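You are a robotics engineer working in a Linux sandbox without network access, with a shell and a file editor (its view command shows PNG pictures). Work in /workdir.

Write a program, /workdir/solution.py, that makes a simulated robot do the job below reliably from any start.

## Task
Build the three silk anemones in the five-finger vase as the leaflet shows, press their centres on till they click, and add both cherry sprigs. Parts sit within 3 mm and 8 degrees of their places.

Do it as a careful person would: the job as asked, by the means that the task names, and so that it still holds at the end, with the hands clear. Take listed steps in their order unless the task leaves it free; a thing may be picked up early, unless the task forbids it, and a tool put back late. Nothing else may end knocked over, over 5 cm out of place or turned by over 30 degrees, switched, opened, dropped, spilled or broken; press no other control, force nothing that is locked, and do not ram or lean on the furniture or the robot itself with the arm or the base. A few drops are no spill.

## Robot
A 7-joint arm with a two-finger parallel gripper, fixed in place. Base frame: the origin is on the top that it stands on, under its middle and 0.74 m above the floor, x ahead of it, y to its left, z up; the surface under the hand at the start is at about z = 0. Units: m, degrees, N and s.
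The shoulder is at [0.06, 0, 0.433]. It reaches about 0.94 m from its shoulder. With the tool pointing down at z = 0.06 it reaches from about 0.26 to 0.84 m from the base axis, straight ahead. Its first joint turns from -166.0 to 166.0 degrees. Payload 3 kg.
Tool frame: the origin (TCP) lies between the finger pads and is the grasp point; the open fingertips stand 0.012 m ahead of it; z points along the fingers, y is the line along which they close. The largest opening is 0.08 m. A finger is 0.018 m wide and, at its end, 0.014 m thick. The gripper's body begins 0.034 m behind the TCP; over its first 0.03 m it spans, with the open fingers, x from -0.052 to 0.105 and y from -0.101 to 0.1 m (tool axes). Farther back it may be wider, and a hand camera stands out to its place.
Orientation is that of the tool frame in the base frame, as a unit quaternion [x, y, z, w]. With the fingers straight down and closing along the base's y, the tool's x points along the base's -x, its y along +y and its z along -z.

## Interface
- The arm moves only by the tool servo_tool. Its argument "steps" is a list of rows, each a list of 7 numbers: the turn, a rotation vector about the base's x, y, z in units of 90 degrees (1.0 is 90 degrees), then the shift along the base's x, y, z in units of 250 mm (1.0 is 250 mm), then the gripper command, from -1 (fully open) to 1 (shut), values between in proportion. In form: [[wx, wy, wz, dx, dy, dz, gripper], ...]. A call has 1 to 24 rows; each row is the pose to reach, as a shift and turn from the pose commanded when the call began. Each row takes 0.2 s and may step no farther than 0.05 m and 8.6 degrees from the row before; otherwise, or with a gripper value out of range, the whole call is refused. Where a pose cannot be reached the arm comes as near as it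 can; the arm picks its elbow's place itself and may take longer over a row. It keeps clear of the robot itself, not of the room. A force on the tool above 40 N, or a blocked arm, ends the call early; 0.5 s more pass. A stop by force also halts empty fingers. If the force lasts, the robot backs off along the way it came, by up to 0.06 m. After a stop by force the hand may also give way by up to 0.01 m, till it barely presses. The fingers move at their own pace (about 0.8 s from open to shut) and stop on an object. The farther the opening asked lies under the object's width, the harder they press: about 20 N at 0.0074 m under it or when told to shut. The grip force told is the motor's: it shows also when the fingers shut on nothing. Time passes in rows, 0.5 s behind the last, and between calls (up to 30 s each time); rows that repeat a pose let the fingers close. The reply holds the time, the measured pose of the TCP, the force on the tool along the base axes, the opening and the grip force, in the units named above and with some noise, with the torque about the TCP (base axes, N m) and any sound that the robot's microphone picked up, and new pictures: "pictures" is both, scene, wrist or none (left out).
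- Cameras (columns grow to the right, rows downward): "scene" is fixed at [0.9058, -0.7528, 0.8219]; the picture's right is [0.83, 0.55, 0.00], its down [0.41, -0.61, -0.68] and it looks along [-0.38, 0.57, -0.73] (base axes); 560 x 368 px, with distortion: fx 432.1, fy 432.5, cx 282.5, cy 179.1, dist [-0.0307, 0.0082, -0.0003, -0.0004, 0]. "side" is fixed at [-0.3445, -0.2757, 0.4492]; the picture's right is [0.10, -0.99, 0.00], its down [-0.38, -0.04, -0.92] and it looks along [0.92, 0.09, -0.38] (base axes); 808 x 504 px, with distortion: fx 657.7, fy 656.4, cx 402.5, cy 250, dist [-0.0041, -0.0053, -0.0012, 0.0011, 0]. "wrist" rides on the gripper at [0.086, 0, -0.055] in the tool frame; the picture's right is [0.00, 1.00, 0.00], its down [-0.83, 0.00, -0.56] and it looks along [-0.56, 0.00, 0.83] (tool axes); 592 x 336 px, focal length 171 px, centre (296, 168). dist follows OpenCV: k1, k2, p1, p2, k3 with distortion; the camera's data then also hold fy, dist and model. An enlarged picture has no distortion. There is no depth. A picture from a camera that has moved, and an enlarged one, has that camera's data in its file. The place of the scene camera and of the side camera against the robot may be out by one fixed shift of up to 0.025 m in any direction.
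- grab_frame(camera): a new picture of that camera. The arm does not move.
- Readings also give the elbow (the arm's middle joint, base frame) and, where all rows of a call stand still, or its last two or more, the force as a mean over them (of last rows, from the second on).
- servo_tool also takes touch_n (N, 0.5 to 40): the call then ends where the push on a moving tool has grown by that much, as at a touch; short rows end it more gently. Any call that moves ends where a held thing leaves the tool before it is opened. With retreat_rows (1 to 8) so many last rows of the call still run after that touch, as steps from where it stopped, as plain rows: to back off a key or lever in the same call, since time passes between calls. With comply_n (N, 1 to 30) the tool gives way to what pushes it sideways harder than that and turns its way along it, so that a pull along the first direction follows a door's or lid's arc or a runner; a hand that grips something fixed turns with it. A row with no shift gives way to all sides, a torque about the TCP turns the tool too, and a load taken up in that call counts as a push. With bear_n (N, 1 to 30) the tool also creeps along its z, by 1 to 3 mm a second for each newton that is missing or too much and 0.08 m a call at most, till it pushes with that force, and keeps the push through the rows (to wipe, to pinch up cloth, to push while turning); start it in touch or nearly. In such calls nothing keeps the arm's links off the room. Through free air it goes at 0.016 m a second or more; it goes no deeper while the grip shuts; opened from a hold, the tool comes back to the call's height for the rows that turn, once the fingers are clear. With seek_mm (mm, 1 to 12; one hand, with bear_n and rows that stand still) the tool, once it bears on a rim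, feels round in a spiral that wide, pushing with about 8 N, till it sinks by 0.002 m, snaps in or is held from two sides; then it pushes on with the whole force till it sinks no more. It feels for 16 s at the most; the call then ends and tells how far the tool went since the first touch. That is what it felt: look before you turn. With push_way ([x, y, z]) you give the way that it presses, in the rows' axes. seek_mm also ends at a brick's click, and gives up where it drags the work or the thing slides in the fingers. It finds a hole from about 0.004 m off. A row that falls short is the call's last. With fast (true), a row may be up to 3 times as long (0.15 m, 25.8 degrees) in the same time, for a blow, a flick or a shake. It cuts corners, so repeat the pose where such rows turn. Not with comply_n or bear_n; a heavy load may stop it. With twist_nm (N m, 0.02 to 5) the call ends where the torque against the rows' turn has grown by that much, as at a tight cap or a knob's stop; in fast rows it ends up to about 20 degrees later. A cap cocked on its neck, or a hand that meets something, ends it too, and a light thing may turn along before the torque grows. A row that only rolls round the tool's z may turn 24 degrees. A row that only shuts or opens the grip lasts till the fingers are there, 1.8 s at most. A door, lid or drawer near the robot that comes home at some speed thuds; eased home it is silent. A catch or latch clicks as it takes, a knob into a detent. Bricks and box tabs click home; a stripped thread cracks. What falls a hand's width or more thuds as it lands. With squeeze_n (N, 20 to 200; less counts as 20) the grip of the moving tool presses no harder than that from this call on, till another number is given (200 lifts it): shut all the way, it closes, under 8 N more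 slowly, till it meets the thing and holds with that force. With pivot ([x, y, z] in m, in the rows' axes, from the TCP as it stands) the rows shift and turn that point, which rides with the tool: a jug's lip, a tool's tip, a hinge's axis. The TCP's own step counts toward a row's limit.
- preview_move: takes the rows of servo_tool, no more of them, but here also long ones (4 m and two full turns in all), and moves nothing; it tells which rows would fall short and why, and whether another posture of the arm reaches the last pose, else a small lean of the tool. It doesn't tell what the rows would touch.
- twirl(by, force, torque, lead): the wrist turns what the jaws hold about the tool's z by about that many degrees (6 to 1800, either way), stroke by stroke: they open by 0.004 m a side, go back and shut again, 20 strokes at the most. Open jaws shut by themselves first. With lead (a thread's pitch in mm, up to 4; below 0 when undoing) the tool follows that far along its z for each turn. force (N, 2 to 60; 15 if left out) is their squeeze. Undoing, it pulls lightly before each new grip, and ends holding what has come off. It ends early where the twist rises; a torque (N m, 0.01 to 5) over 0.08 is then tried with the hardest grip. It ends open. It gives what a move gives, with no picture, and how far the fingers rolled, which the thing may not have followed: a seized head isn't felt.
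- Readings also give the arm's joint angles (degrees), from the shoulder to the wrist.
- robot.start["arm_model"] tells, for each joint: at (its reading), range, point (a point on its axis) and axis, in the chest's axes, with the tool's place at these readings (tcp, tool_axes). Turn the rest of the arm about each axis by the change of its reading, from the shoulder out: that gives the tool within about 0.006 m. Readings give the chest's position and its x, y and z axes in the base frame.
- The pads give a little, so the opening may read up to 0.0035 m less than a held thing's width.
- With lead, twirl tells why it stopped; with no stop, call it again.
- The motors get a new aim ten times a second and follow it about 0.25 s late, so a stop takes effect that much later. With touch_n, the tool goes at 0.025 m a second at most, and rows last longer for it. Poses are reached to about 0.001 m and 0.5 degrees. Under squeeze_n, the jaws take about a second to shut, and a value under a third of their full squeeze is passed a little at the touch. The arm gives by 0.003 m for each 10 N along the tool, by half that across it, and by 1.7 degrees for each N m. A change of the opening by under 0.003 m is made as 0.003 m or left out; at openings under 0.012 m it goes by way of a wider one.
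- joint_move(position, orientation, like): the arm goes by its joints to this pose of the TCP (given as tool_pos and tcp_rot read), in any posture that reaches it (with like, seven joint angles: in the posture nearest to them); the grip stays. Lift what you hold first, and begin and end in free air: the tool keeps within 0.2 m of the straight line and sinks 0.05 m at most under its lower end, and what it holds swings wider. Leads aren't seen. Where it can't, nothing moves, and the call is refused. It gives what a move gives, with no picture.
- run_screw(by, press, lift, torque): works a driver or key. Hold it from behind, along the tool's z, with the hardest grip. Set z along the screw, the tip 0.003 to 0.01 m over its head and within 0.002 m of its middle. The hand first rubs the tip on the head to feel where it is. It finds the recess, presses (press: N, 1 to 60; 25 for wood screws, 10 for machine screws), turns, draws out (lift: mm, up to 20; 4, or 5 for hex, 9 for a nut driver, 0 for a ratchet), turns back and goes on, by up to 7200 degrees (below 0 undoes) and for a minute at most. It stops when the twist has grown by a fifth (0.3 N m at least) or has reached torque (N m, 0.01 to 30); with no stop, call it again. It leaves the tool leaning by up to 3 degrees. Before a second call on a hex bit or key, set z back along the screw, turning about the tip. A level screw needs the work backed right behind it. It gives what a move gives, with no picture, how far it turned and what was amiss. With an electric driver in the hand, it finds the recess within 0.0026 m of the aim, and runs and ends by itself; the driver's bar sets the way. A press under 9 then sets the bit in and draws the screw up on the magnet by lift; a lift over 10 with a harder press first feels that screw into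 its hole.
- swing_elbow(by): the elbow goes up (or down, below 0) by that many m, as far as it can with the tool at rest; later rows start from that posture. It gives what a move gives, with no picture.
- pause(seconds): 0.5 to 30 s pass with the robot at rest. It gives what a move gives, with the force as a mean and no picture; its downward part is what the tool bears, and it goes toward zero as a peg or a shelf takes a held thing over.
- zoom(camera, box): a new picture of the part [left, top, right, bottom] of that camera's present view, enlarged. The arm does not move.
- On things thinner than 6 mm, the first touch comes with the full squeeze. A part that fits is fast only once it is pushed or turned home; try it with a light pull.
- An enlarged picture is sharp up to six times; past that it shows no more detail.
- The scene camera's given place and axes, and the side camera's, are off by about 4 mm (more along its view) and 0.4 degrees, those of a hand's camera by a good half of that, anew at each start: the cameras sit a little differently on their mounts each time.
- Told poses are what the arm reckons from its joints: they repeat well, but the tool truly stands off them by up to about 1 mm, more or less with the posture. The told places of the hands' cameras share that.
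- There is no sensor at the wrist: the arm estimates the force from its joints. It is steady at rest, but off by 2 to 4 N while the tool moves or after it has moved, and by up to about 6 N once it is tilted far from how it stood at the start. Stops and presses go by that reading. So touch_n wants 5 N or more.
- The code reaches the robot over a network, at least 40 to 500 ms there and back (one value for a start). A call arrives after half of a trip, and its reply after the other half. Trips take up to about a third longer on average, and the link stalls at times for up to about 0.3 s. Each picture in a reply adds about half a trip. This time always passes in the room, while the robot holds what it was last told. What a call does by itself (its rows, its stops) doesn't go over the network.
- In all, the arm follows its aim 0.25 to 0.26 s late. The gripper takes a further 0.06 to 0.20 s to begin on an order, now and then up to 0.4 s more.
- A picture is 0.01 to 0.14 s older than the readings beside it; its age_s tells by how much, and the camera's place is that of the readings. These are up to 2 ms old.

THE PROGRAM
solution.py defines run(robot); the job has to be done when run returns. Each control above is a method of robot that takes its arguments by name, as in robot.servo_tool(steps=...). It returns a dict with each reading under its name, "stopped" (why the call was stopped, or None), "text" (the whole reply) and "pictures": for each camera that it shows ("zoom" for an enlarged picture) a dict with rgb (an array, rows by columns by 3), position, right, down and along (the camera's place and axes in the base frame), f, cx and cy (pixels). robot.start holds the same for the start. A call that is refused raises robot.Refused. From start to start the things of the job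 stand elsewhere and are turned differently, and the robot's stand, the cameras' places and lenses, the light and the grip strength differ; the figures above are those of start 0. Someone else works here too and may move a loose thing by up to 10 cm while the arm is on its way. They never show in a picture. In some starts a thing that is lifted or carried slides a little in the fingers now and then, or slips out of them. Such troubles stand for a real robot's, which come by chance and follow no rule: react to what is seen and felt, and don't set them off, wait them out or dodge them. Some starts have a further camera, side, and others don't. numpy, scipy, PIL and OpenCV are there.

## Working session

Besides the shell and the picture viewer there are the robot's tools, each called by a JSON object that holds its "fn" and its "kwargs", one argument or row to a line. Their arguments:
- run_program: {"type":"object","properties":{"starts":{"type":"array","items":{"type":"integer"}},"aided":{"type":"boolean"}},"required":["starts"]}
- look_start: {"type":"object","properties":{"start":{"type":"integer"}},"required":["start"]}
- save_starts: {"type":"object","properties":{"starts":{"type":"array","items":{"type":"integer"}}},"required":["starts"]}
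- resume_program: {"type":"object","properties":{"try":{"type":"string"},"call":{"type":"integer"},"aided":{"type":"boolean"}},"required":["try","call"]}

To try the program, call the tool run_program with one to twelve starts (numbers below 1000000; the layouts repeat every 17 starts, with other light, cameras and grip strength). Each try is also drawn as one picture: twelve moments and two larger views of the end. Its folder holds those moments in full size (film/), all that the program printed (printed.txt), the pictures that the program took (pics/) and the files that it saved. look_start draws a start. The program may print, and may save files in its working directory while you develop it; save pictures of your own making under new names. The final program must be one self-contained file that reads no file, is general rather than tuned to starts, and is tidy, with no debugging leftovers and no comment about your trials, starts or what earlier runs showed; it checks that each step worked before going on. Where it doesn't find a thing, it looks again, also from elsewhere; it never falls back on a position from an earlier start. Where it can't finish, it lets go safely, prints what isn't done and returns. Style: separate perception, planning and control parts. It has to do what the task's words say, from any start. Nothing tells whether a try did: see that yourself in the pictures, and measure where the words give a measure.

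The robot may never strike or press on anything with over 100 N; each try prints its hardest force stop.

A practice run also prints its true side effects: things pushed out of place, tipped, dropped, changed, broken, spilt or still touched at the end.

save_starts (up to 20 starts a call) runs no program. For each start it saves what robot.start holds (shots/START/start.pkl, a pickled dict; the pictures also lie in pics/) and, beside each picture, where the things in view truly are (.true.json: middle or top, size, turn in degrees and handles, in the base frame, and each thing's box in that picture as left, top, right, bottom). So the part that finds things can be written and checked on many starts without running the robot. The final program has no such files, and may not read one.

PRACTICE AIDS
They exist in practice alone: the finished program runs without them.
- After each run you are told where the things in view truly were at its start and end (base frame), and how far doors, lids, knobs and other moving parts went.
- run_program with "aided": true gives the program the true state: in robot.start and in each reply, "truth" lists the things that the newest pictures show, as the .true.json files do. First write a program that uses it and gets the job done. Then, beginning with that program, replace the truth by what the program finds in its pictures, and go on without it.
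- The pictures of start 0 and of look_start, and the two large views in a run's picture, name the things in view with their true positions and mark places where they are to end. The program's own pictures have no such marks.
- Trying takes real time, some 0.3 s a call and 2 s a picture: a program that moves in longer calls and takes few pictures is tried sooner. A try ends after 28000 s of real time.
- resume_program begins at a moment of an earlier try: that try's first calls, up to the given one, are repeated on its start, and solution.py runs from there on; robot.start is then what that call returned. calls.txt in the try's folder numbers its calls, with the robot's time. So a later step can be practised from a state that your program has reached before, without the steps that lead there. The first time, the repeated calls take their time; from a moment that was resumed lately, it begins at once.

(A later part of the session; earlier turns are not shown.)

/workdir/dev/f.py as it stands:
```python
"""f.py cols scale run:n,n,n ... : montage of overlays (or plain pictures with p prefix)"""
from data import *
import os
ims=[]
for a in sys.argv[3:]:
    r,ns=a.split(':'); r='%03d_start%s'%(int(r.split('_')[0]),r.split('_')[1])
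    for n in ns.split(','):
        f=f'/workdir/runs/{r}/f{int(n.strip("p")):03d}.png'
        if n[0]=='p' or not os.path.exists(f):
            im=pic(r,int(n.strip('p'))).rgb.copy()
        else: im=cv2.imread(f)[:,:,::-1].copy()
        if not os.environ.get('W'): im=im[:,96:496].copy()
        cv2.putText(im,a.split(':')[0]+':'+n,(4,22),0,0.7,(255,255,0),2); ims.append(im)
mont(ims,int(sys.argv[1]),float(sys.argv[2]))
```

{"fn": "run_program", "kwargs": {
  "starts": [109,110,111,112,113,114,115,116,117,118,119,120],
  "aided": true
}}

```text
start 109: the program ran to its end; ended at 763 s after 653 calls; force stops 0; side effects: none; picture: runs/056_start109/film.png
truly, at the start (base frame, m): five-finger vase middle [0.379, -0.204, 0.04], turned 11.0 degrees; short flower stem middle [0.028, -0.207, 0.065], turned 5.0 degrees; calyx middle [0.217, -0.377, 0.005], turned 62.0 degrees; large petal ring middle [0.55, -0.301, 0.009], turned 158.0 degrees; small petal ring middle [0.43, -0.317, 0.008], turned -92.0 degrees; long flower stem middle [0.159, -0.195, 0.083], turned 5.0 degrees; calyx middle [0.532, -0.215, 0.005], turned 90.0 degrees; large petal ring middle [0.819, -0.333, 0.009], turned 98.0 degrees; small petal ring middle [0.709, -0.339, 0.008], turned -122.0 degrees; short flower stem middle [0.071, -0.203, 0.065], turned 5.0 degrees; calyx middle [0.228, -0.303, 0.005], turned -101.0 degrees; large petal ring middle [0.456, -0.09, 0.009], turned -132.0 degrees; small petal ring middle [0.673, -0.132, 0.008], turned 64.0 degrees; cherry blossom sprig middle [0.203, -0.191, 0.063], turned 5.0 degrees; cherry blossom sprig middle [0.115, -0.199, 0.063], turned 5.0 degrees; flower centre middle [0.234, -0.064, 0.01], turned 138.0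 degrees
truly, at the end (base frame, m): five-finger vase middle [0.379, -0.204, 0.04], turned 11.0 degrees; short flower stem middle [0.288, -0.222, 0.106], turned 101.0 degrees; calyx middle [0.481, -0.185, 0.142], turned 93.0 degrees; large petal ring middle [0.273, -0.224, 0.155], turned 156.0 degrees; small petal ring middle [0.272, -0.225, 0.158], turned -54.0 degrees; long flower stem middle [0.379, -0.204, 0.126], turned 16.0 degrees; calyx middle [0.277, -0.224, 0.142], turned 70.0 degrees; large petal ring middle [0.379, -0.204, 0.196], turned -72.0 degrees; small petal ring middle [0.379, -0.204, 0.199], turned -132.0 degrees; short flower stem middle [0.47, -0.187, 0.106], turned 107.0 degrees; calyx middle [0.379, -0.203, 0.182], turned -110.0 degrees; large petal ring middle [0.485, -0.184, 0.155], turned -132.0 degrees; small petal ring middle [0.485, -0.184, 0.158], turned 57.0 degrees; cherry blossom sprig middle [0.424, -0.195, 0.105], turned 131.0 degrees; cherry blossom sprig middle [0.333, -0.213, 0.105], turned -50.0 degrees; flower centre middle [0.379, -0.204, 0.206], turned 108.0 degrees
Done: three anemones and two sprigs stand in the vase.

start 110: the program ran to its end; ended at 1167 s after 714 calls; force stops 0; side effects: none; picture: runs/056_start110/film.png
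truly, at the start (base frame, m): five-finger vase middle [0.46, -0.08, 0.04], turned 13.0 degrees; short flower stem middle [0.186, 0.076, 0.065], turned -10.0 degrees; calyx middle [0.308, -0.212, 0.005], turned -22.0 degrees; large petal ring middle [0.696, -0.239, 0.009], turned -39.0 degrees; small petal ring middle [0.648, -0.141, 0.008], turned -94.0 degrees; long flower stem middle [0.316, 0.053, 0.083], turned -10.0 degrees; calyx middle [0.102, -0.146, 0.005], turned -22.0 degrees; large petal ring middle [0.644, -0.022, 0.009], turned 116.0 degrees; small petal ring middle [0.59, -0.227, 0.008], turned -52.0 degrees; short flower stem middle [0.23, 0.068, 0.065], turned -10.0 degrees; calyx middle [0.185, -0.189, 0.005], turned 167.0 degrees; large petal ring middle [0.456, -0.24, 0.009], turned 122.0 degrees; small petal ring middle [0.794, -0.255, 0.008], turned -44.0 degrees; cherry blossom sprig middle [0.359, 0.045, 0.063], turned -10.0 degrees; cherry blossom sprig middle [0.273, 0.061, 0.063], turned -10.0 degrees; flower centre middle [0.375, -0.174, 0.01], turned -166.0 degrees
truly, at the end (base frame, m): five-finger vase middle [0.46, -0.08, 0.04], turned 13.0 degrees; short flower stem middle [0.55, -0.059, 0.106], turned -56.0 degrees; calyx middle [0.561, -0.056, 0.142], turned 10.0 degrees; large petal ring middle [0.355, -0.106, 0.155], turned -77.0 degrees; small petal ring middle [0.354, -0.106, 0.158], turned -122.0 degrees; long flower stem middle [0.46, -0.081, 0.126], turned -20.0 degrees; calyx middle [0.359, -0.105, 0.142], turned 70.0 degrees; large petal ring middle [0.461, -0.08, 0.196], turned 53.0 degrees; small petal ring middle [0.46, -0.08, 0.199], turned -60.0 degrees; short flower stem middle [0.37, -0.102, 0.106], turned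 -47.0 degrees; calyx middle [0.461, -0.08, 0.182], turned -133.0 degrees; large petal ring middle [0.565, -0.055, 0.155], turned 111.0 degrees; small petal ring middle [0.566, -0.055, 0.158], turned -14.0 degrees; cherry blossom sprig middle [0.416, -0.091, 0.106], turned 117.0 degrees; cherry blossom sprig middle [0.505, -0.07, 0.105], turned 44.0 degrees; flower centre middle [0.567, -0.055, 0.165], turned -76.0 degrees
Done: three anemones and two sprigs stand in the vase.

start 111: the program ran to its end; ended at 847 s after 615 calls; force stops 0; side effects: none; picture: runs/056_start111/film.png
truly, at the start (base frame, m): five-finger vase middle [0.439, -0.241, 0.04], turned -9.0 degrees; short flower stem middle [0.092, -0.161, 0.065], turned -1.0 degrees; calyx middle [0.285, -0.36, 0.005], turned 35.0 degrees; large petal ring middle [0.672, -0.285, 0.009], turned 131.0 degrees; small petal ring middle [0.796, -0.104, 0.008], turned 151.0 degrees; long flower stem middle [0.224, -0.163, 0.083], turned -1.0 degrees; calyx middle [0.284, -0.303, 0.005], turned 5.0 degrees; large petal ring middle [0.79, -0.262, 0.009], turned -111.0 degrees; small petal ring middle [0.576, -0.402, 0.008], turned -72.0 degrees; short flower stem middle [0.136, -0.161, 0.065], turned -1.0 degrees; calyx middle [0.339, -0.116, 0.005], turned 26.0 degrees; large petal ring middle [0.393, -0.367, 0.009], turned -87.0 degrees; small petal ring middle [0.423, -0.075, 0.008], turned -43.0 degrees; cherry blossom sprig middle [0.268, -0.164, 0.063], turned -1.0 degrees; cherry blossom sprig middle [0.18, -0.162, 0.063], turned -1.0 degrees; flower centre middle [0.233, -0.03, 0.01], turned -40.0 degrees
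truly, at the end (base frame, m): five-finger vase middle [0.439, -0.241, 0.04], turned -9.0 degrees; short flower stem middle [0.53, -0.256, 0.106], turned 70.0 degrees; calyx middle [0.336, -0.224, 0.142], turned 102.0 degrees; large petal ring middle [0.545, -0.258, 0.156], turned 130.0 degrees; small petal ring middle [0.545, -0.258, 0.159], turned 130.0 degrees; long flower stem middle [0.439, -0.241, 0.126], turned -2.0 degrees; calyx middle [0.541, -0.257, 0.142], turned 25.0 degrees; large petal ring middle [0.439, -0.241, 0.196], turned -122.0 degrees; small petal ring middle [0.438, -0.241, 0.199], turned -71.0 degrees; short flower stem middle [0.347, -0.226, 0.106], turned -9.0 degrees; calyx middle [0.439, -0.241, 0.182], turned 37.0 degrees; large petal ring middle [0.332, -0.224, 0.155], turned -47.0 degrees; small petal ring middle [0.331, -0.224, 0.158], turned -57.0 degrees; cherry blossom sprig middle [0.393, -0.234, 0.105], turned 51.0 degrees; cherry blossom sprig middle [0.484, -0.248, 0.105], turned 20.0 degrees; flower centre middle [0.439, -0.241, 0.206], turned -101.0 degrees
Done: three anemones and two sprigs stand in the vase.

start 112: the program ran to its end; ended at 1081 s after 723 calls; force stops 0; side effects: none; picture: runs/056_start112/film.png
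truly, at the start (base frame, m): five-finger vase middle [0.485, -0.325, 0.04], turned -4.0 degrees; short flower stem middle [0.076, -0.246, 0.065], turned 12.0 degrees; calyx middle [0.338, -0.371, 0.005], turned -2.0 degrees; large petal ring middle [0.658, -0.273, 0.009], turned -142.0 degrees; small petal ring middle [0.677, -0.129, 0.008], turned -82.0 degrees; long flower stem middle [0.205, -0.219, 0.083], turned 12.0 degrees; calyx middle [0.036, -0.309, 0.005], turned 66.0 degrees; large petal ring middle [0.782, -0.305, 0.009], turned 91.0 degrees; small petal ring middle [0.872, -0.162, 0.008], turned 174.0 degrees; short flower stem middle [0.119, -0.237, 0.065], turned 12.0 degrees; calyx middle [0.239, -0.344, 0.005], turned 27.0 degrees; large petal ring middle [0.539, -0.142, 0.009], turned 56.0 degrees; small petal ring middle [0.695, -0.375, 0.008], turned 29.0 degrees; cherry blossom sprig middle [0.248, -0.21, 0.063], turned 12.0 degrees; cherry blossom sprig middle [0.162, -0.228, 0.063], turned 12.0 degrees; flower centre middle [0.444, -0.248, 0.01], turned -46.0 degrees
truly, at the end (base frame, m): five-finger vase middle [0.485, -0.325, 0.04], turned -4.0 degrees; short flower stem middle [0.577, -0.332, 0.106], turned 61.0 degrees; calyx middle [0.484, -0.326, 0.182], turned 57.0 degrees; large petal ring middle [0.592, -0.333, 0.155], turned 166.0 degrees; small petal ring middle [0.593, -0.333, 0.158], turned -144.0 degrees; long flower stem middle [0.485, -0.325, 0.126], turned 15.0 degrees; calyx middle [0.381, -0.318, 0.142], turned 115.0 degrees; large petal ring middle [0.485, -0.325, 0.196], turned 84.0 degrees; small petal ring middle [0.485, -0.325, 0.199], turned -85.0 degrees; short flower stem middle [0.392, -0.318, 0.106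], turned 88.0 degrees; calyx middle [0.588, -0.333, 0.142], turned 56.0 degrees; large petal ring middle [0.377, -0.317, 0.155], turned 104.0 degrees; small petal ring middle [0.376, -0.317, 0.158], turned 28.0 degrees; cherry blossom sprig middle [0.53, -0.328, 0.106], turned 10.0 degrees; cherry blossom sprig middle [0.439, -0.322, 0.106], turned -107.0 degrees; flower centre middle [0.485, -0.325, 0.206], turned -25.0 degrees
Done: three anemones and two sprigs stand in the vase.

start 113: the program ran to its end; ended at 868 s after 644 calls; force stops 0; side effects: none; picture: runs/056_start113/film.png
truly, at the start (base frame, m): five-finger vase middle [0.374, -0.292, 0.04], turned 168.0 degrees; short flower stem middle [0.153, -0.191, 0.065], turned 0.0 degrees; calyx middle [0.095, -0.279, 0.005], turned -75.0 degrees; large petal ring middle [0.753, -0.262, 0.009], turned 31.0 degrees; small petal ring middle [0.776, -0.405, 0.008], turned -158.0 degrees; long flower stem middle [0.285, -0.192, 0.083], turned 0.0 degrees; calyx middle [0.205, -0.257, 0.005], turned -62.0 degrees; large petal ring middle [0.641, -0.284, 0.009], turned 137.0 degrees; small petal ring middle [0.514, -0.404, 0.008], turned 149.0 degrees; short flower stem middle [0.197, -0.192, 0.065], turned 0.0 degrees; calyx middle [0.169, -0.386, 0.005], turned -54.0 degrees; large petal ring middle [0.52, -0.098, 0.009], turned 62.0 degrees; small petal ring middle [0.624, -0.191, 0.008], turned -138.0 degrees; cherry blossom sprig middle [0.329, -0.192, 0.063], turned 0.0 degrees; cherry blossom sprig middle [0.241, -0.192, 0.063], turned 0.0 degrees; flower centre middle [0.149, -0.269, 0.01], turned 140.0 degrees
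truly, at the end (base frame, m): five-finger vase middle [0.374, -0.292, 0.04], turned 168.0 degrees; short flower stem middle [0.283, -0.273, 0.106], turned 19.0 degrees; calyx middle [0.272, -0.27, 0.142], turned -116.0 degrees; large petal ring middle [0.479, -0.315, 0.155], turned 21.0 degrees; small petal ring middle [0.48, -0.315, 0.158], turned -149.0 degrees; long flower stem middle [0.374, -0.292, 0.126], turned 8.0 degrees; calyx middle [0.374, -0.292, 0.182], turned 11.0 degrees; large petal ring middle [0.374, -0.292, 0.196], turned 48.0 degrees; small petal ring middle [0.374, -0.293, 0.199], turned -175.0 degrees; short flower stem middle [0.464, -0.312, 0.106], turned -36.0 degrees; calyx middle [0.475, -0.314, 0.142], turned -29.0 degrees; large petal ring middle [0.268, -0.269, 0.155], turned 33.0 degrees; small petal ring middle [0.267, -0.269, 0.158], turned 44.0 degrees; cherry blossom sprig middle [0.419, -0.302, 0.105], turned 18.0 degrees; cherry blossom sprig middle [0.329, -0.283, 0.105], turned 48.0 degrees; flower centre middle [0.266, -0.269, 0.165], turned 98.0 degrees
Done: three anemones and two sprigs stand in the vase.

start 114: the program ran to its end; ended at 1032 s after 771 calls; force stops 0; side effects: none; picture: runs/056_start114/film.png
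truly, at the start (base frame, m): five-finger vase middle [0.394, -0.004, 0.04], turned -79.0 degrees; short flower stem middle [0.066, -0.169, 0.065], turned -6.0 degrees; calyx middle [0.233, -0.265, 0.005], turned 31.0 degrees; large petal ring middle [0.76, -0.308, 0.009], turned -168.0 degrees; small petal ring middle [0.532, -0.364, 0.008], turned -27.0 degrees; long flower stem middle [0.197, -0.183, 0.083], turned -6.0 degrees; calyx middle [0.3, -0.049, 0.005], turned 120.0 degrees; large petal ring middle [0.605, -0.223, 0.009], turned -90.0 degrees; small petal ring middle [0.859, -0.165, 0.008], turned 72.0 degrees; short flower stem middle [0.11, -0.174, 0.065], turned -6.0 degrees; calyx middle [0.428, -0.216, 0.005], turned 77.0 degrees; large petal ring middle [0.702, -0.198, 0.009], turned 120.0 degrees; small petal ring middle [0.607, -0.298, 0.008], turned -11.0 degrees; cherry blossom sprig middle [0.241, -0.187, 0.063], turned -6.0 degrees; cherry blossom sprig middle [0.153, -0.178, 0.063], turned -6.0 degrees; flower centre middle [0.343, -0.338, 0.01], turned -145.0 degrees
truly, at the end (base frame, m): five-finger vase middle [0.394, -0.004, 0.04], turned -79.0 degrees; short flower stem middle [0.411, -0.095, 0.106], turned 95.0 degrees; calyx middle [0.413, -0.106, 0.142], turned 50.0 degrees; large petal ring middle [0.414, -0.11, 0.155], turned -175.0 degrees; small petal ring middle [0.414, -0.111, 0.158], turned 70.0 degrees; long flower stem middle [0.394, -0.004, 0.126], turned 42.0 degrees; calyx middle [0.393, -0.004, 0.182], turned 141.0 degrees; large petal ring middle [0.393, -0.005, 0.196], turned -90.0 degrees; small petal ring middle [0.394, -0.004, 0.199], turned -148.0 degrees; short flower stem middle [0.376, 0.087, 0.106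], turned 11.0 degrees; calyx middle [0.374, 0.098, 0.142], turned 118.0 degrees; large petal ring middle [0.373, 0.103, 0.155], turned -169.0 degrees; small petal ring middle [0.373, 0.103, 0.158], turned 69.0 degrees; cherry blossom sprig middle [0.402, -0.049, 0.106], turned 24.0 degrees; cherry blossom sprig middle [0.385, 0.041, 0.105], turned 130.0 degrees; flower centre middle [0.414, -0.112, 0.165], turned -126.0 degrees
Done: three anemones and two sprigs stand in the vase.

start 115: the program ran to its end; ended at 924 s after 680 calls; force stops 0; side effects: none; picture: runs/056_start115/film.png
truly, at the start (base frame, m): five-finger vase middle [0.36, -0.176, 0.04], turned 97.0 degrees; short flower stem middle [0.042, -0.283, 0.065], turned 14.0 degrees; calyx middle [0.361, -0.374, 0.005], turned -121.0 degrees; large petal ring middle [0.667, -0.127, 0.009], turned 27.0 degrees; small petal ring middle [0.502, -0.379, 0.008], turned 118.0 degrees; long flower stem middle [0.17, -0.252, 0.083], turned 14.0 degrees; calyx middle [0.174, -0.364, 0.005], turned 1.0 degrees; large petal ring middle [0.663, -0.351, 0.009], turned 67.0 degrees; small petal ring middle [0.863, -0.17, 0.008], turned -2.0 degrees; short flower stem middle [0.084, -0.273, 0.065], turned 14.0 degrees; calyx middle [0.11, -0.426, 0.005], turned -16.0 degrees; large petal ring middle [0.554, -0.275, 0.009], turned 66.0 degrees; small petal ring middle [0.77, -0.321, 0.008], turned -69.0 degrees; cherry blossom sprig middle [0.213, -0.241, 0.063], turned 14.0 degrees; cherry blossom sprig middle [0.127, -0.262, 0.063], turned 14.0 degrees; flower centre middle [0.192, -0.076, 0.01], turned 106.0 degrees
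truly, at the end (base frame, m): five-finger vase middle [0.36, -0.176, 0.04], turned 97.0 degrees; short flower stem middle [0.371, -0.268, 0.106], turned 148.0 degrees; calyx middle [0.347, -0.074, 0.142], turned -92.0 degrees; large petal ring middle [0.373, -0.283, 0.156], turned -12.0 degrees; small petal ring middle [0.373, -0.284, 0.158], turned 100.0 degrees; long flower stem middle [0.36, -0.176, 0.126], turned 55.0 degrees; calyx middle [0.359, -0.176, 0.182], turned 91.0 degrees; large petal ring middle [0.36, -0.176, 0.196], turned 67.0 degrees; small petal ring middle [0.359, -0.176, 0.199], turned -164.0 degrees; short flower stem middle [0.349, -0.084, 0.106], turned 118.0 degrees; calyx middle [0.372, -0.279, 0.142], turned 25.0 degrees; large petal ring middle [0.347, -0.069, 0.156], turned 78.0 degrees; small petal ring middle [0.347, -0.069, 0.159], turned 62.0 degrees; cherry blossom sprig middle [0.366, -0.222, 0.105], turned 37.0 degrees; cherry blossom sprig middle [0.355, -0.13, 0.105], turned 157.0 degrees; flower centre middle [0.347, -0.067, 0.165], turned 84.0 degrees
Done: three anemones and two sprigs stand in the vase.

start 116: the program ran to its end; ended at 2209 s after 1415 calls; force stops 3, the hardest at 49 N; side effects: none; picture: runs/056_start116/film.png
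truly, at the start (base frame, m): five-finger vase middle [0.393, -0.195, 0.04], turned -180.0 degrees; short flower stem middle [0.064, -0.153, 0.065], turned -6.0 degrees; calyx middle [-0.019, -0.188, 0.005], turned 17.0 degrees; large petal ring middle [0.403, -0.397, 0.009], turned -15.0 degrees; small petal ring middle [0.716, -0.273, 0.008], turned -37.0 degrees; long flower stem middle [0.195, -0.167, 0.083], turned -6.0 degrees; calyx middle [0.394, -0.096, 0.005], turned 112.0 degrees; large petal ring middle [0.831, -0.208, 0.009], turned 25.0 degrees; small petal ring middle [0.556, -0.246, 0.008], turned -12.0 degrees; short flower stem middle [0.108, -0.157, 0.065], turned -6.0 degrees; calyx middle [0.271, -0.408, 0.005], turned 153.0 degrees; large petal ring middle [0.559, -0.361, 0.009], turned 108.0 degrees; small petal ring middle [0.748, -0.403, 0.008], turned -32.0 degrees; cherry blossom sprig middle [0.239, -0.171, 0.063], turned -6.0 degrees; cherry blossom sprig middle [0.152, -0.162, 0.063], turned -6.0 degrees; flower centre middle [0.188, -0.034, 0.01], turned 127.0 degrees
truly, at the end (base frame, m): five-finger vase middle [0.466, -0.17, 0.04], turned 142.0 degrees; short flower stem middle [0.54, -0.227, 0.106], turned 23.0 degrees; calyx middle [0.548, -0.234, 0.142], turned 52.0 degrees; large petal ring middle [0.381, -0.104, 0.155], turned 159.0 degrees; small petal ring middle [0.38, -0.104, 0.158], turned -27.0 degrees; long flower stem middle [0.427, -0.14, 0.125], turned 172.0 degrees; calyx middle [0.381, -0.083, 0.005], turned 100.0 degrees; large petal ring middle [0.831, -0.208, 0.009], turned 25.0 degrees; small petal ring middle [0.619, -0.251, 0.008], turned -131.0 degrees; short flower stem middle [0.393, -0.113,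 0.106], turned -31.0 degrees; calyx middle [0.384, -0.107, 0.142], turned 151.0 degrees; large petal ring middle [0.551, -0.237, 0.155], turned 55.0 degrees; small petal ring middle [0.552, -0.237, 0.158], turned -43.0 degrees; cherry blossom sprig middle [0.586, -0.24, 0.009], turned 169.0 degrees; cherry blossom sprig middle [0.709, -0.206, 0.009], turned 171.0 degrees; flower centre middle [0.553, -0.238, 0.165], turned -156.0 degrees
Not done: the long stem for tube 3: the long stem isn't where it should be.
Not done: the calyx for tube 3: the part under it is lacking.
Not done: the white large ring for tube 3: the part under it is lacking.
Not done: the white small ring for tube 3: the part under it is lacking.
Not done: the centre for tube 3: the part under it is lacking.
Not done: the sprig for tube 2: the vase isn't where it was.
Not done: the sprig for tube 4: the sprig is out of the hand's reach.

start 117: the program ran to its end; ended at 1147 s after 675 calls; force stops 0; side effects: none; picture: runs/056_start117/film.png
truly, at the start (base frame, m): five-finger vase middle [0.518, -0.197, 0.04], turned 92.0 degrees; short flower stem middle [0.202, -0.087, 0.065], turned -2.0 degrees; calyx middle [0.204, -0.268, 0.005], turned -54.0 degrees; large petal ring middle [0.804, -0.042, 0.009], turned 76.0 degrees; small petal ring middle [0.784, -0.195, 0.008], turned -163.0 degrees; long flower stem middle [0.334, -0.091, 0.083], turned -2.0 degrees; calyx middle [0.17, -0.323, 0.005], turned 99.0 degrees; large petal ring middle [0.701, -0.308, 0.009], turned -153.0 degrees; small petal ring middle [0.613, -0.296, 0.008], turned 94.0 degrees; short flower stem middle [0.246, -0.088, 0.065], turned -2.0 degrees; calyx middle [0.449, -0.021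, 0.005], turned -33.0 degrees; large petal ring middle [0.64, -0.103, 0.009], turned -134.0 degrees; small petal ring middle [0.83, -0.128, 0.008], turned 2.0 degrees; cherry blossom sprig middle [0.378, -0.092, 0.063], turned -2.0 degrees; cherry blossom sprig middle [0.29, -0.089, 0.063], turned -2.0 degrees; flower centre middle [0.343, -0.23, 0.01], turned 26.0 degrees
truly, at the end (base frame, m): five-finger vase middle [0.456, -0.217, 0.04], turned 92.0 degrees; short flower stem middle [0.453, -0.124, 0.106], turned -15.0 degrees; calyx middle [0.452, -0.113, 0.142], turned -40.0 degrees; large petal ring middle [0.461, -0.324, 0.156], turned 21.0 degrees; small petal ring middle [0.461, -0.326, 0.158], turned 153.0 degrees; long flower stem middle [0.456, -0.217, 0.126], turned -39.0 degrees; calyx middle [0.461, -0.321, 0.142], turned 109.0 degrees; large petal ring middle [0.456, -0.217, 0.196], turned -143.0 degrees; small petal ring middle [0.456, -0.217, 0.199], turned 131.0 degrees; short flower stem middle [0.46, -0.309, 0.106], turned -26.0 degrees; calyx middle [0.456, -0.217, 0.182], turned -103.0 degrees; large petal ring middle [0.452, -0.109, 0.156], turned -105.0 degrees; small petal ring middle [0.452, -0.109, 0.158], turned 89.0 degrees; cherry blossom sprig middle [0.455, -0.17, 0.105], turned -146.0 degrees; cherry blossom sprig middle [0.459, -0.263, 0.106], turned -40.0 degrees; flower centre middle [0.461, -0.327, 0.165], turned 5.0 degrees
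Done: three anemones and two sprigs stand in the vase.

start 118: the program ran to its end; ended at 1125 s after 717 calls; force stops 0; side effects: none; picture: runs/056_start118/film.png
truly, at the start (base frame, m): five-finger vase middle [0.485, 0.23, 0.04], turned -128.0 degrees; short flower stem middle [0.178, 0.106, 0.065], turned 41.0 degrees; calyx middle [0.291, 0.369, 0.005], turned 99.0 degrees; large petal ring middle [0.752, 0.411, 0.009], turned 48.0 degrees; small petal ring middle [0.684, 0.273, 0.008], turned -66.0 degrees; long flower stem middle [0.277, 0.193, 0.083], turned 41.0 degrees; calyx middle [0.314, 0.052, 0.005], turned -118.0 degrees; large petal ring middle [0.365, 0.296, 0.009], turned 8.0 degrees; small petal ring middle [0.612, 0.161, 0.008], turned 47.0 degrees; short flower stem middle [0.211, 0.135, 0.065], turned 41.0 degrees; calyx middle [0.308, -0.071, 0.005], turned 52.0 degrees; large petal ring middle [0.613, 0.506, 0.009], turned 91.0 degrees; small petal ring middle [0.58, 0.382, 0.008], turned -7.0 degrees; cherry blossom sprig middle [0.311, 0.222, 0.063], turned 41.0 degrees; cherry blossom sprig middle [0.244, 0.164, 0.063], turned 41.0 degrees; flower centre middle [0.475, 0.099, 0.01], turned -149.0 degrees
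truly, at the end (base frame, m): five-finger vase middle [0.485, 0.23, 0.04], turned -128.0 degrees; short flower stem middle [0.543, 0.303, 0.106], turned 34.0 degrees; calyx middle [0.421, 0.148, 0.142], turned 100.0 degrees; large petal ring middle [0.418, 0.145, 0.155], turned -69.0 degrees; small petal ring middle [0.418, 0.144, 0.158], turned -30.0 degrees; long flower stem middle [0.485, 0.23, 0.126], turned -8.0 degrees; calyx middle [0.549, 0.311, 0.142], turned -100.0 degrees; large petal ring middle [0.486, 0.23, 0.196], turned 23.0 degrees; small petal ring middle [0.486, 0.23, 0.199], turned 72.0 degrees; short flower stem middle [0.428, 0.157, 0.106], turned 21.0 degrees; calyx middle [0.486, 0.23, 0.182], turned 85.0 degrees; large petal ring middle [0.551, 0.315, 0.156], turned 51.0 degrees; small petal ring middle [0.552, 0.315, 0.158], turned -75.0 degrees; cherry blossom sprig middle [0.457, 0.194, 0.106], turned 134.0 degrees; cherry blossom sprig middle [0.514, 0.266, 0.105], turned 80.0 degrees; flower centre middle [0.485, 0.23, 0.206], turned -156.0 degrees
Done: three anemones and two sprigs stand in the vase.

start 119: the program ran to its end; ended at 813 s after 677 calls; force stops 0; side effects: none; picture: runs/056_start119/film.png
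truly, at the start (base frame, m): five-finger vase middle [0.414, -0.091, 0.04], turned 113.0 degrees; short flower stem middle [0.116, -0.239, 0.065], turned -5.0 degrees; calyx middle [0.28, -0.115, 0.005], turned -140.0 degrees; large petal ring middle [0.663, -0.184, 0.009], turned -86.0 degrees; small petal ring middle [0.807, -0.299, 0.008], turned -158.0 degrees; long flower stem middle [0.247, -0.25, 0.083], turned -5.0 degrees; calyx middle [0.473, -0.255, 0.005], turned -57.0 degrees; large petal ring middle [0.787, -0.162, 0.009], turned 142.0 degrees; small petal ring middle [0.585, -0.229, 0.008], turned 93.0 degrees; short flower stem middle [0.16, -0.243, 0.065], turned -5.0 degrees; calyx middle [0.35, -0.257, 0.005], turned 139.0 degrees; large petal ring middle [0.692, -0.359, 0.009], turned 139.0 degrees; small petal ring middle [0.496, -0.336, 0.008], turned 37.0 degrees; cherry blossom sprig middle [0.291, -0.254, 0.063], turned -5.0 degrees; cherry blossom sprig middle [0.203, -0.247, 0.063], turned -5.0 degrees; flower centre middle [0.53, -0.238, 0.01], turned 74.0 degrees
truly, at the end (base frame, m): five-finger vase middle [0.414, -0.091, 0.04], turned 113.0 degrees; short flower stem middle [0.378, -0.005, 0.106], turned 23.0 degrees; calyx middle [0.415, -0.091, 0.182], turned -62.0 degrees; large petal ring middle [0.456, -0.19, 0.155], turned -106.0 degrees; small petal ring middle [0.456, -0.19, 0.158], turned -167.0 degrees; long flower stem middle [0.414, -0.091, 0.126], turned 1.0 degrees; calyx middle [0.454, -0.186, 0.142], turned -44.0 degrees; large petal ring middle [0.414, -0.091, 0.196], turned 132.0 degrees; small petal ring middle [0.415, -0.091, 0.199], turned 130.0 degrees; short flower stem middle [0.45, -0.176, 0.106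], turned -13.0 degrees; calyx middle [0.374, 0.006, 0.142], turned 104.0 degrees; large petal ring middle [0.372, 0.009, 0.155], turned 150.0 degrees; small petal ring middle [0.372, 0.01, 0.158], turned 128.0 degrees; cherry blossom sprig middle [0.432, -0.133, 0.105], turned -100.0 degrees; cherry blossom sprig middle [0.396, -0.048, 0.106], turned 132.0 degrees; flower centre middle [0.414, -0.091, 0.206], turned -6.0 degrees
Done: three anemones and two sprigs stand in the vase.

start 120: the program ran to its end; ended at 1050 s after 716 calls; force stops 0; side effects: none; picture: runs/056_start120/film.png
truly, at the start (base frame, m): five-finger vase middle [0.527, -0.178, 0.04], turned 122.0 degrees; short flower stem middle [0.84, -0.119, 0.065], turned 180.0 degrees; calyx middle [0.826, -0.023, 0.005], turned 94.0 degrees; large petal ring middle [0.206, -0.119, 0.009], turned 138.0 degrees; small petal ring middle [0.374, 0.048, 0.008], turned 127.0 degrees; long flower stem middle [0.708, -0.119, 0.083], turned 180.0 degrees; calyx middle [0.82, -0.178, 0.005], turned 41.0 degrees; large petal ring middle [0.197, 0.006, 0.009], turned -102.0 degrees; small petal ring middle [0.552, 0.063, 0.008], turned -147.0 degrees; short flower stem middle [0.796, -0.119, 0.065], turned 180.0 degrees; calyx middle [0.562, -0.024, 0.005], turned -31.0 degrees; large petal ring middle [0.327, -0.071, 0.009], turned -178.0 degrees; small petal ring middle [0.291, 0.007, 0.008], turned -23.0 degrees; cherry blossom sprig middle [0.664, -0.119, 0.063], turned 180.0 degrees; cherry blossom sprig middle [0.752, -0.119, 0.063], turned 180.0 degrees; flower centre middle [0.783, 0.047, 0.01], turned -27.0 degrees
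truly, at the end (base frame, m): five-finger vase middle [0.527, -0.178, 0.04], turned 122.0 degrees; short flower stem middle [0.478, -0.099, 0.106], turned -161.0 degrees; calyx middle [0.472, -0.09, 0.142], turned 113.0 degrees; large petal ring middle [0.584, -0.27, 0.155], turned -62.0 degrees; small petal ring middle [0.584, -0.271, 0.158], turned 92.0 degrees; long flower stem middle [0.527, -0.178, 0.126], turned 115.0 degrees; large petal ring middle [0.527, -0.178, 0.196], turned -132.0 degrees; small petal ring middle [0.527, -0.178, 0.199], turned -176.0 degrees; short flower stem middle [0.576, -0.257, 0.106], turned 124.0 degrees; calyx middle [0.582, -0.267, 0.142], turned -56.0 degrees; large petal ring middle [0.47, -0.087, 0.156], turned 133.0 degrees; small petal ring middle [0.47, -0.087, 0.159], turned -103.0 degrees; cherry blossom sprig middle [0.552, -0.217, 0.105], turned -89.0 degrees; cherry blossom sprig middle [0.503, -0.139, 0.105], turned -91.0 degrees; flower centre middle [0.469, -0.085, 0.165], turned -23.0 degrees; flower centre middle [0.585, -0.272, 0.165], turned 63.0 degrees
Done: three anemones and two sprigs stand in the vase.
```

```bash
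cd /workdir; python3 dev/rep.py 56 | grep -v "^056_start116" | cut -c1-420 | head -60; awk -v a=0 -v b=110 -F'[][]' '$2>=a && $2<=b' runs/056_start116/log.txt | grep -v fit_fallen | cut -c1-200
```

```text
056_start109  
  0 short stem green: [79] slid 6.9 w 4.8 held [74.02 1.32 79.7 ] [-0.68 -0.01 -0.74];
  4 short stem green: [124] slid 6.2 w 4.8 held [73.06 1.41 80.77] [-0.67 -0.01 -0.74];
  3 sprig pink: [631] slid 4.8 w 16.9 held [75.58 0.62 85.26] [-0.66 -0.01 -0.75]; [645] sees_home false; [646] release Missing the sprig isn't where it should be;
  low: pin<m_entry[80]0.43 mouth<m_entry[122]0.36
056_start110  
  : [41] set_down calyx; [60] find green calyx [0.51 0.07 0.01]; [68] FALLEN calyx (array([506.65, 67.4 , 5. ]), array([0., 0., 1.])) 0.96;
  3 sprig pink: [674] slid 4.4 w 17.5 held [59.53 -0.55 96.83] [-0.52 -0. -0.85]; [684] still_holds false; [685] insert false;
  low: at[26]0.27 at[26]0.23 at[26]0.20 at[26]0.22 at[26]0.24 at[26]0.18 at[26]0.25 at[26]0.24 at[26]0.25 pin<m_entry[84]0.42 pin<m_entry[105]0.43 still_held[114]0.35
056_start111  
  0 short stem green: [86] slid 6.2 w 4.6 held [72.17 -0.54 78.84] [-0.68 0. -0.74];
  4 short stem green: [120] slid 5.2 w 4.6 held [73.8 0.38 80.96] [-0.67 -0. -0.75];
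056_start112  
  0 short stem green: [84] slid 5.1 w 4.7 held [57.51 -1.12 92.16] [-0.53 0. -0.85];
  4 short stem green: [124] slid 5.0 w 4.7 held [57.74 -0.38 91.68] [-0.53 0. -0.85];
  0 small ring red: [361] slid 11.7 w 41.9 held [-1.18 -4.09 16.91] [ 0.07 0.23 -0.97]; [361] bring Trouble no way to put the red small ring in place; [361] set_down red small ring; [377] find red small ring [ 0.57 -0.18 0.01]; [388] FALLEN small ring (array([ 575.35, -182.56, 8. ]), array([0., 0., 1.])) 0.96;
  4 centre dark: [559] pick Missing the centre isn't where it should be; [559] find dark centre [ 0.38 -0.16 0.01]; [569] FALLEN centre None 0.3; [577] FALLEN centre (array([ 443.58, -211.62, 10.15]), array([0., 0., 1.])) 0.61;
  low: pin<m_entry[59]0.38 at[112]0.00
056_start113  
  0 short stem green: [76] slid 4.0 w 4.6 held [56.6 -0.79 92.4 ] [-0.53 0. -0.85];
  4 short stem green: [98] ~ stopped in row 6: the held thing left the tool F [-0.4 1.2 1.5]; [99] check_hold Missing the short stem isn't where it should be; [99] find green short stem [ 0.15 -0.19 0.05];
  2 calyx green: [200] pick Missing the calyx isn't where it should be; [200] find green calyx [ 0.21 -0.26 0.01]; [211] FALLEN calyx (array([ 161.43, -317.45, 5. ]), array([0., 0., 1.])) 0.96;
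  low: at[51]0.04
056_start114  
  0 short stem green: [82] slid 6.1 w 4.8 held [73.31 -0.54 81.2 ] [-0.67 0. -0.74];
  4 short stem green: [106] ~ stopped in row 6: the held thing left the tool F [ 0.8 0.5 -1.4]; [107] check_hold Missing the short stem isn't where it should be; [107] find green short stem [ 0.11 -0.17 0.05]; [136] slid 6.6 w 4.8 held [72.96 -0.28 79.58] [-0.68 0. -0.74];
  0 small ring red: [396] slid 6.1 w 42.0 held [ 0.39 2.57 19.14] [-0. -0.11 -0.99]; [396] bring Trouble no way to put the red small ring in place; [396] set_down red small ring; [410] find red small ring [ 0.55 -0.15 0.01]; [421] FALLEN small ring None 0.3; [424] posture off [ -9. 3. -3. 151. 0. 26. -112.] [ -9. 14. 11. -12. -1. 18. 119.]; [425] ~ stopped: the held thing left the tool F [0. 0.7 0.5]; [425] reach fal
  low: at[30]0.37 at[30]0.26 at[30]0.28 at[30]0.17 at[30]0.25 pin<m_entry[100]0.33
056_start115  
  : [35] set_down centre; [51] find dark centre [ 0.5 -0.17 0.01]; [59] FALLEN centre (array([ 500.03, -170.06, 10.15]), array([0., 0., 1.])) 0.68;
  : [38] set_down centre; [51] find dark centre [0.41 0. 0.01]; [66] FALLEN centre None 0.3; [73] FALLEN centre (array([410.11, 2.09, 10.15]), array([0., 0., 1.])) 0.74;
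  2 long stem green: [103] DEPTH long stem 2 10.3 28.3; [104] insert false; [109] slid 4.6 w 4.9 held [-74.46 -0.06 123.44] [ 0.52 -0. -0.85]; [111] slid 4.4 w 4.9 held [-71.14 0.05 124.98] [ 0.5 -0. -0.87]; [122] DEPTH long stem 2 10.1 28.3; [123] insert false; [134] DEPTH long stem 2 8.6 28.3; [135] insert false; [149] DEPTH long stem 2 10.1 28.3; [150] insert false; [163] DEPTH long stem 2 9.9 28.3; [164] insert f
  0 short stem green: [305] slid 6.1 w 4.8 held [73.84 0.31 79.29] [-0.67 -0. -0.74]; [315] DEPTH short stem 0 25.4 28.3;
  4 short stem green: [319] find green short stem None; [321] look_again !!; [342] FALLEN short stem None 0.3;
  4 centre dark: [627] posture off [ 4. 16. -34. 157. -61. -9. 22.] [ 4. -7. -21. -0. -35. -7. -2.]; [628] ~ stopped: the force on the tool passed its limit at 41 N (the readings are from after the; [628] reach false; [628] travel Trouble no free way for the arm;
  1 sprig pink: [698] insert false; [700] held not seen; [707] held not seen; [712] held not seen; [719] measure_entry false; [724] slid 6.7 w 17.0 held [ 89.01 -7.47 102.17] [-0.66 0.04 -0.75]; [726] held not seen; [726] place Trouble the sprig doesn't go on; [726] set_down sprig; [746] find pink sprig [ 0.71 -0.18 0.01]; [758] FALLEN sprig (array([ 720.44, -200.35, 12.83]), array([-0.36, -0.93, 0.08])) 0.81; [781] 
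  3 sprig pink: [1414] shift Trouble the sprig is out of the hand's reach; [1414] shift Trouble the sprig is out of the hand's reach; [1414] shift Trouble the sprig is out of the hand's reach; [1414] shift Trouble the sprig is out of the hand's reach; [1414] shift Trouble the sprig is out of the hand's reach; [1414] shift Trouble the sprig is out of the hand's reach; [1414] shift Trouble the sprig is out of the hand'
  low: sits_home[40]0.23 sits_home[41, 42]0.15 at[56]0.38 at[56]0.27 at[56]0.28 at[56]0.40 at[56]0.34 at[56]0.25 at[56]0.25 at[56]0.33 at[56]0.40 at[56]0.25 at[58]0.38 at[58]0.25 at[58]0.30 at[58]0.40 at[58]0.33 at[58]0.25 at[58]0.25 at[58]0.30 at[58]0.37 at[58]0.28 at[60]0.20 at[60]0.17 at[60]0.31 at[60]0.19 at[60]0.20 at[60]0.19 at[60]0.19 at[60]0.18 at[60]0.17 at[60]0.23 at[62]0.11 at[62]0.22 at[62]0.16 at[62]0.26
056_start117  
  : [24] locate_vase false;
  0 short stem green: [101] slid 5.3 w 4.4 held [58.37 -0.91 91.87] [-0.53 0.01 -0.85];
  4 short stem green: [143] slid 6.2 w 4.4 held [73.26 -0.75 80.11] [-0.67 0. -0.74];
  4 centre dark: [554] posture off [ 49. -0. -62. 156. -38. 25. -68.] [-56. 0. 56. 0. 0. -0. -0.];
  2 centre dark: [595] posture off [-114. -0. 85. 146. -0. 34. -28.] [ 76. 0. -76. 0. -0. -0. 0.];
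  low: vase<locate_vase[7, 8, 9, 10]0.06 pin<m_entry[69]0.39 still_held[113]0.36 at[129]0.24
056_start118  
  0 short stem green: [58] posture off [ 65. 1. -24. 170. 2. 39. 0.] [-39. 0. 39. -0. -1. 0. 1.];
  4 short stem green: [98] ~ stopped in row 6: the held thing left the tool F [-0.3 0.5 1.1]; [99] check_hold Missing the short stem isn't where it should be; [99] find green short stem [0.18 0.11 0.05]; [134] slid 14.7 w 4.7 held [-65.74 -0.01 83.6 ] [ 0.61 -0. -0.79];
  2 large ring white: [365] sees_home false; [366] release false; [366] place Trouble the white large ring doesn't go on; [366] set_down white large ring; [382] find white large ring [0.39 0.36 0.01]; [390] FALLEN large ring (array([381.26, 375.79, 9. ]), array([0., 0., 1.])) 0.84;
  2 small ring white: [514] slid 4.2 w 43.9 held [-9.6 -0.03 18.71] [ 0.29 -0.02 -0.96];
  2 centre dark: [626] still_holds false; [627] insert false;
  3 sprig pink: [712] DEPTH sprig 3 15.2 19.7;
  low: at[30]0.31 at[30]0.16 at[30]0.20 at[30]0.17 at[30]0.16 at[30]0.14 at[30]0.18 at[30]0.22 sits_home<sees_home[78]0.23 still_held[131]0.28
056_start119  
  0 short stem green: [81] slid 4.0 w 4.6 held [ 39.85 -0.55 100.4 ] [-0.37 -0. -0.93];
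  4 short stem green: [107] ~ stopped in row 5: the held thing left the tool F [ 0.7 2.8 -0.7]; [108] check_hold Missing the short stem isn't where it should be; [108] find green short stem [ 0.12 -0.24 0.05]; [134] slid 4.0 w 4.6 held [ 39.55 -0.78 100.8 ] [-0.37 0. -0.93];
  0 calyx green: [156] pick Missing the calyx isn't where it should be; [156] find green calyx [ 0.28 -0.11 0.01]; [168] FALLEN calyx (array([ 344.53, -173.26, 5. ]), array([0., 0., 1.])) 0.94;
  2 centre dark: [588] held not seen;
  low: at[30]0.27 at[30]0.24 at[30]0.26 at[30]0.24 at[30]0.27 at[30]0.25 at[38]0.01
056_start120  
[22]   fit fit_vase<locate_vase [7, 8, 9, 10] sup 0.53 vis 4.05 [9.98 9.42 0.  ] [ 0.    0.   -0.13] [0.46 0.54 0.53 0.57] [-0.2  -1.25 -1.23] [-0.41  0.15  0.12]
[24] survey -> calyx [397. -98.]; centre [ 405. -286.]; red large ring [ 407. -399.]; calyx [ 274. -409.]; white small ring [ 559. -247.]; red small ring [ 719. -274.]; centre [ 162. -296.]; centre [1
[24] pick centre [191.47 -35.73   0.  ] pitch 20 cost 6.10 q [-35.  45.  36. 160.  97. -26.  84.]
[29]   fit fit_part<fit_at [12] sup 0.81 vis 1.10 [-3.52  1.75  0.02] [0. 0. 0.]
[32]   fit fit_part<fit_at [13] sup 0.64 vis 1.05 [ 0.79  0.47 -0.2 ] [0. 0. 0.]
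[38] pick -> w 15.3 held [-1.48  0.25 20.95] [-0.34 -0.   -0.94]
[38] set_down !! centre
[51] find !! dark centre [0.41 0.   0.01]
[59] examine [110.84  -0.96   0.  ]
[66] FALLEN centre None 0.3
[66] examine [409.14   3.32   0.  ]
[73] FALLEN centre (array([410.11,   2.09,  10.15]), array([0., 0., 1.])) 0.74
[73] find -> True
[73] do_step 2 long stem green cpu 34
[73] pick long stem [ 199.65 -168.03    6.  ] pitch -30 cost 0.28 q [-50.  -7.  -1. 168.  -0.  49.   0.]
[77]   fit fit_part<fit_at [20] sup 0.76 vis 1.33 [-3.63  1.11 -0.04] [-0.21 -0.4   0.  ]
[80]   fit fit_part<fit_at [21] sup 0.78 vis 1.33 [-0.24  0.07 -0.08] [-0.08 -0.04  0.  ]
[85] pick -> w 4.9 held [-71.77   0.3  125.33] [ 0.5  -0.   -0.87]
[96]   fit fit_part<fit_held_rod [22] sup 0.74 vis 0.80 [ 0.01 -0.27 -0.21] [-0.02  0.24  0.  ]
[96] measure_held -> 0.7 w 4.9 held [-71.23   0.06 125.41] [ 0.5  -0.   -0.87]
[97]   fit fit_mouth<measure_entry [23] sup 0.86 vis 0.99 [ 0.81 -0.14  0.01] [0. 0. 0.]
[102] SHOWN 1.0 0.0
[103]    ~ stopped in row 5: TOUCH F [-0.8  0.4 -0.5]
[103] DEPTH long stem 2 10.3 28.3
[104] !! insert false
[109]   fit fit_part<fit_held_rod [25] sup 0.51 vis 0.81 [ 0.19 -0.34  0.03] [-0.1  -1.57  0.  ]
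[109] !! slid 4.6 w 4.9 held [-74.46  -0.06 123.44] [ 0.52 -0.   -0.85]
```

```bash
cd /workdir; awk -v a=0 -v b=24 -F'[][]' '$2>=a && $2<=b' runs/056_start116/log.txt | grep -o "vase Vase.*"; awk -v a=110 -v b=300 -F'[][]' '$2>=a && $2<=b' runs/056_start116/log.txt | grep -v fit_fallen | cut -c1-150 | head -70; cd dev; W=1 python3 f.py 3 0.7 56_116:7,9,22,23,p24,25
```

```text
vase Vase(middle=array([ 0.4 , -0.19,  0.  ]), yaw=np.float64(-0.0020538976676635393))
[111]   fit fit_part<fit_held_rod [26] sup 0.50 vis 0.81 [ 0.17  0.14 -0.19] [0.02 0.02 0.  ]
[111] !! slid 4.4 w 4.9 held [-71.14   0.05 124.98] [ 0.5  -0.   -0.87]
[113]   fit fit_part<fit_held_rod [27] sup 0.60 vis 0.82 [0.27 0.04 0.33] [-0.14  0.02  0.  ]
[113] measure_held -> 0.7 w 4.9 held [-70.82   0.39 125.34] [ 0.5  -0.   -0.87]
[114]   fit fit_mouth<measure_entry [28] sup 0.85 vis 1.00 [ 0.5  -0.22 -0.  ] [0. 0. 0.]
[121] SHOWN 0.875 0.0
[122]    ~ stopped in row 6: TOUCH F [-1.4 -0.6 -0.5]
[122] DEPTH long stem 2 10.1 28.3
[123] !! insert false
[128]   fit fit_part<fit_held_rod [30] sup 0.72 vis 0.80 [-0.38  0.44 -0.86] [0.03 0.14 0.  ]
[128] measure_held -> 0.9 w 4.9 held [-70.9    0.76 124.65] [ 0.5  -0.   -0.87]
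[129]   fit fit_mouth<measure_entry [31] sup 0.85 vis 0.99 [0.49 2.14 0.01] [0. 0. 0.]
[133] SHOWN 1.0 0.0
[134]    ~ stopped in row 5: TOUCH F [-0.6  1.  -0.2]
[134] DEPTH long stem 2 8.6 28.3
[135] !! insert false
[140]   fit fit_part<fit_held_rod [33] sup 0.62 vis 0.80 [ 0.   -0.64 -0.06] [ 0.04 -0.04  0.  ]
[140] measure_held -> 0.8 w 4.9 held [-70.99   0.02 124.54] [ 0.5  -0.   -0.87]
[141]   fit fit_mouth<measure_entry [34] sup 0.87 vis 1.00 [-0.68 -0.3  -0.01] [0. 0. 0.]
[148] SHOWN 1.0 0.0
[149]    ~ stopped in row 6: TOUCH F [-1.1 -1.2 -4.1]
[149] DEPTH long stem 2 10.1 28.3
[150] !! insert false
[158]   fit fit_part<fit_held_rod [36] sup 0.83 vis 0.80 [-0.26  0.76 -0.52] [0.04 0.14 0.  ]
[158] measure_held -> 0.8 w 4.9 held [-70.93   0.7  124.19] [ 0.5  -0.   -0.87]
[159]   fit fit_mouth<measure_entry [37] sup 0.89 vis 0.96 [-0.36  2.52  0.01] [0. 0. 0.]
[163]    ~ stopped in row 6: TOUCH F [-2.   0.6 -0.8]
[163] DEPTH long stem 2 9.9 28.3
[164] !! insert false
[172]   fit fit_part<fit_held_rod [38] sup 0.51 vis 0.80 [ 0.29 -0.81  0.49] [0.14 0.12 0.  ]
[172] measure_held -> 1.5 w 4.9 held [-70.39  -0.42 124.83] [ 0.49 -0.   -0.87]
[173]   fit fit_mouth<measure_entry [39] sup 0.81 vis 0.99 [-0.57  1.43 -0.  ] [0. 0. 0.]
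[177]    ~ stopped in row 5: TOUCH F [-0.6  0.6 -1.4]
[177] DEPTH long stem 2 11.0 28.3
[180]   fit fit_part<sits_home [40] sup 0.23 vis 1.33 [ 0.39  0.31 -1.39] [-0.4   0.07  0.  ]
[180] !! sees_home false
[181] !! release Missing the long stem isn't where it should be
[185]   fit fit_part<sits_home [41, 42] sup 0.15 vis 1.33 [-0.32 -0.09 -0.5 ] [ 0.14 -0.71  0.  ] [0.17 0.13]
[185] !! sees_home false
[185] find !! green long stem [ 0.4  -0.19  0.05]
[194] look_again !!
[212]   fit fit_vase<locate_vase [53, 54] sup 0.50 vis 4.46 [-1.34  1.92  0.  ] [ 0.    0.   -0.83] [0.21 0.8 ]
[212] !! locate_vase false
[212] look_again -> calyx [397. -98.]; centre [ 405. -286.]; red large ring [ 407. -399.]; calyx [ 274. -409.]; white small ring [ 559. -247.]; red sm
[214] find -> True
[214] pick long stem [  68.16 -163.2     6.  ] pitch 40 cost 0.65 q [ -93.   -7.    5.  171.    2.   56. -180.]
[217]   fit fit_part<fit_at [56] sup 0.38 vis 1.35 [-4.62 13.01  0.02] [-0.13  0.3   0.  ]
[217]   fit fit_part<fit_at [56] sup 0.27 vis 1.31 [-4.92 13.04  0.01] [-0.05  0.39  0.  ]
[217]   fit fit_part<fit_at [56] sup 0.28 vis 1.33 [-4.84 12.9   0.02] [-0.09 -0.3   0.  ]
[217]   fit fit_part<fit_at [56] sup 0.40 vis 1.31 [-4.61 12.77  0.02] [-0.11 -0.66  0.  ]
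[217]   fit fit_part<fit_at [56] sup 0.34 vis 1.33 [-4.3  12.83  0.02] [-0.12  1.7   0.  ]
[217]   fit fit_part<fit_at [56] sup 0.25 vis 1.33 [-4.24 12.95  0.02] [-0.24  0.62  0.  ]
[217]   fit fit_part<fit_at [56] sup 0.25 vis 1.33 [-4.24 13.11  0.01] [-0.1   0.81  0.  ]
[217]   fit fit_part<fit_at [56] sup 0.33 vis 1.33 [-4.29 13.21  0.02] [-0.15  1.9   0.  ]
[217]   fit fit_part<fit_at [56] sup 0.40 vis 1.35 [-4.72 13.23  0.02] [-0.08 -0.14  0.  ]
[217]   fit fit_part<fit_at [56] sup 0.25 vis 1.31 [-4.89 13.17  0.01] [0.07 0.36 0.  ]
[217] !! pick Missing the long stem isn't where it should be
[217] find !! green long stem [ 0.07 -0.16  0.08]
[219] find -> True
[219] pick long stem [  68.16 -163.2     6.  ] pitch 40 cost 2.65 q [ -93.   -7.    5.  171.    2.   56. -180.]
[222]   fit fit_part<fit_at [58] sup 0.38 vis 1.33 [-4.53 13.01  0.01] [-0.2   0.01  0.  ]
[222]   fit fit_part<fit_at [58] sup 0.25 vis 1.31 [-4.84 13.03  0.02] [-0.08  0.26  0.  ]
[222]   fit fit_part<fit_at [58] sup 0.30 vis 1.33 [-4.87 12.9   0.01] [-0.08 -0.31  0.  ]
[222]   fit fit_part<fit_at [58] sup 0.40 vis 1.31 [-4.6  12.79  0.02] [-0.23 -0.77  0.  ]
[222]   fit fit_part<fit_at [58] sup 0.33 vis 1.33 [-4.36 12.82  0.02] [-0.11  1.68  0.  ]
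[222]   fit fit_part<fit_at [58] sup 0.25 vis 1.33 [-4.28 12.95  0.02] [-0.3   0.74  0.  ]
[222]   fit fit_part<fit_at [58] sup 0.25 vis 1.33 [-4.19 13.14  0.01] [0.14 0.13 0.  ]
[222]   fit fit_part<fit_at [58] sup 0.30 vis 1.33 [-4.07 13.33  0.01] [-0.14  1.39  0.  ]
[222]   fit fit_part<fit_at [58] sup 0.37 vis 1.33 [-4.61 13.18  0.02] [-0.17 -0.09  0.  ]
[222]   fit fit_part<fit_at [58] sup 0.28 vis 1.31 [-4.84 13.17  0.01] [0.18 0.19 0.  ]
```

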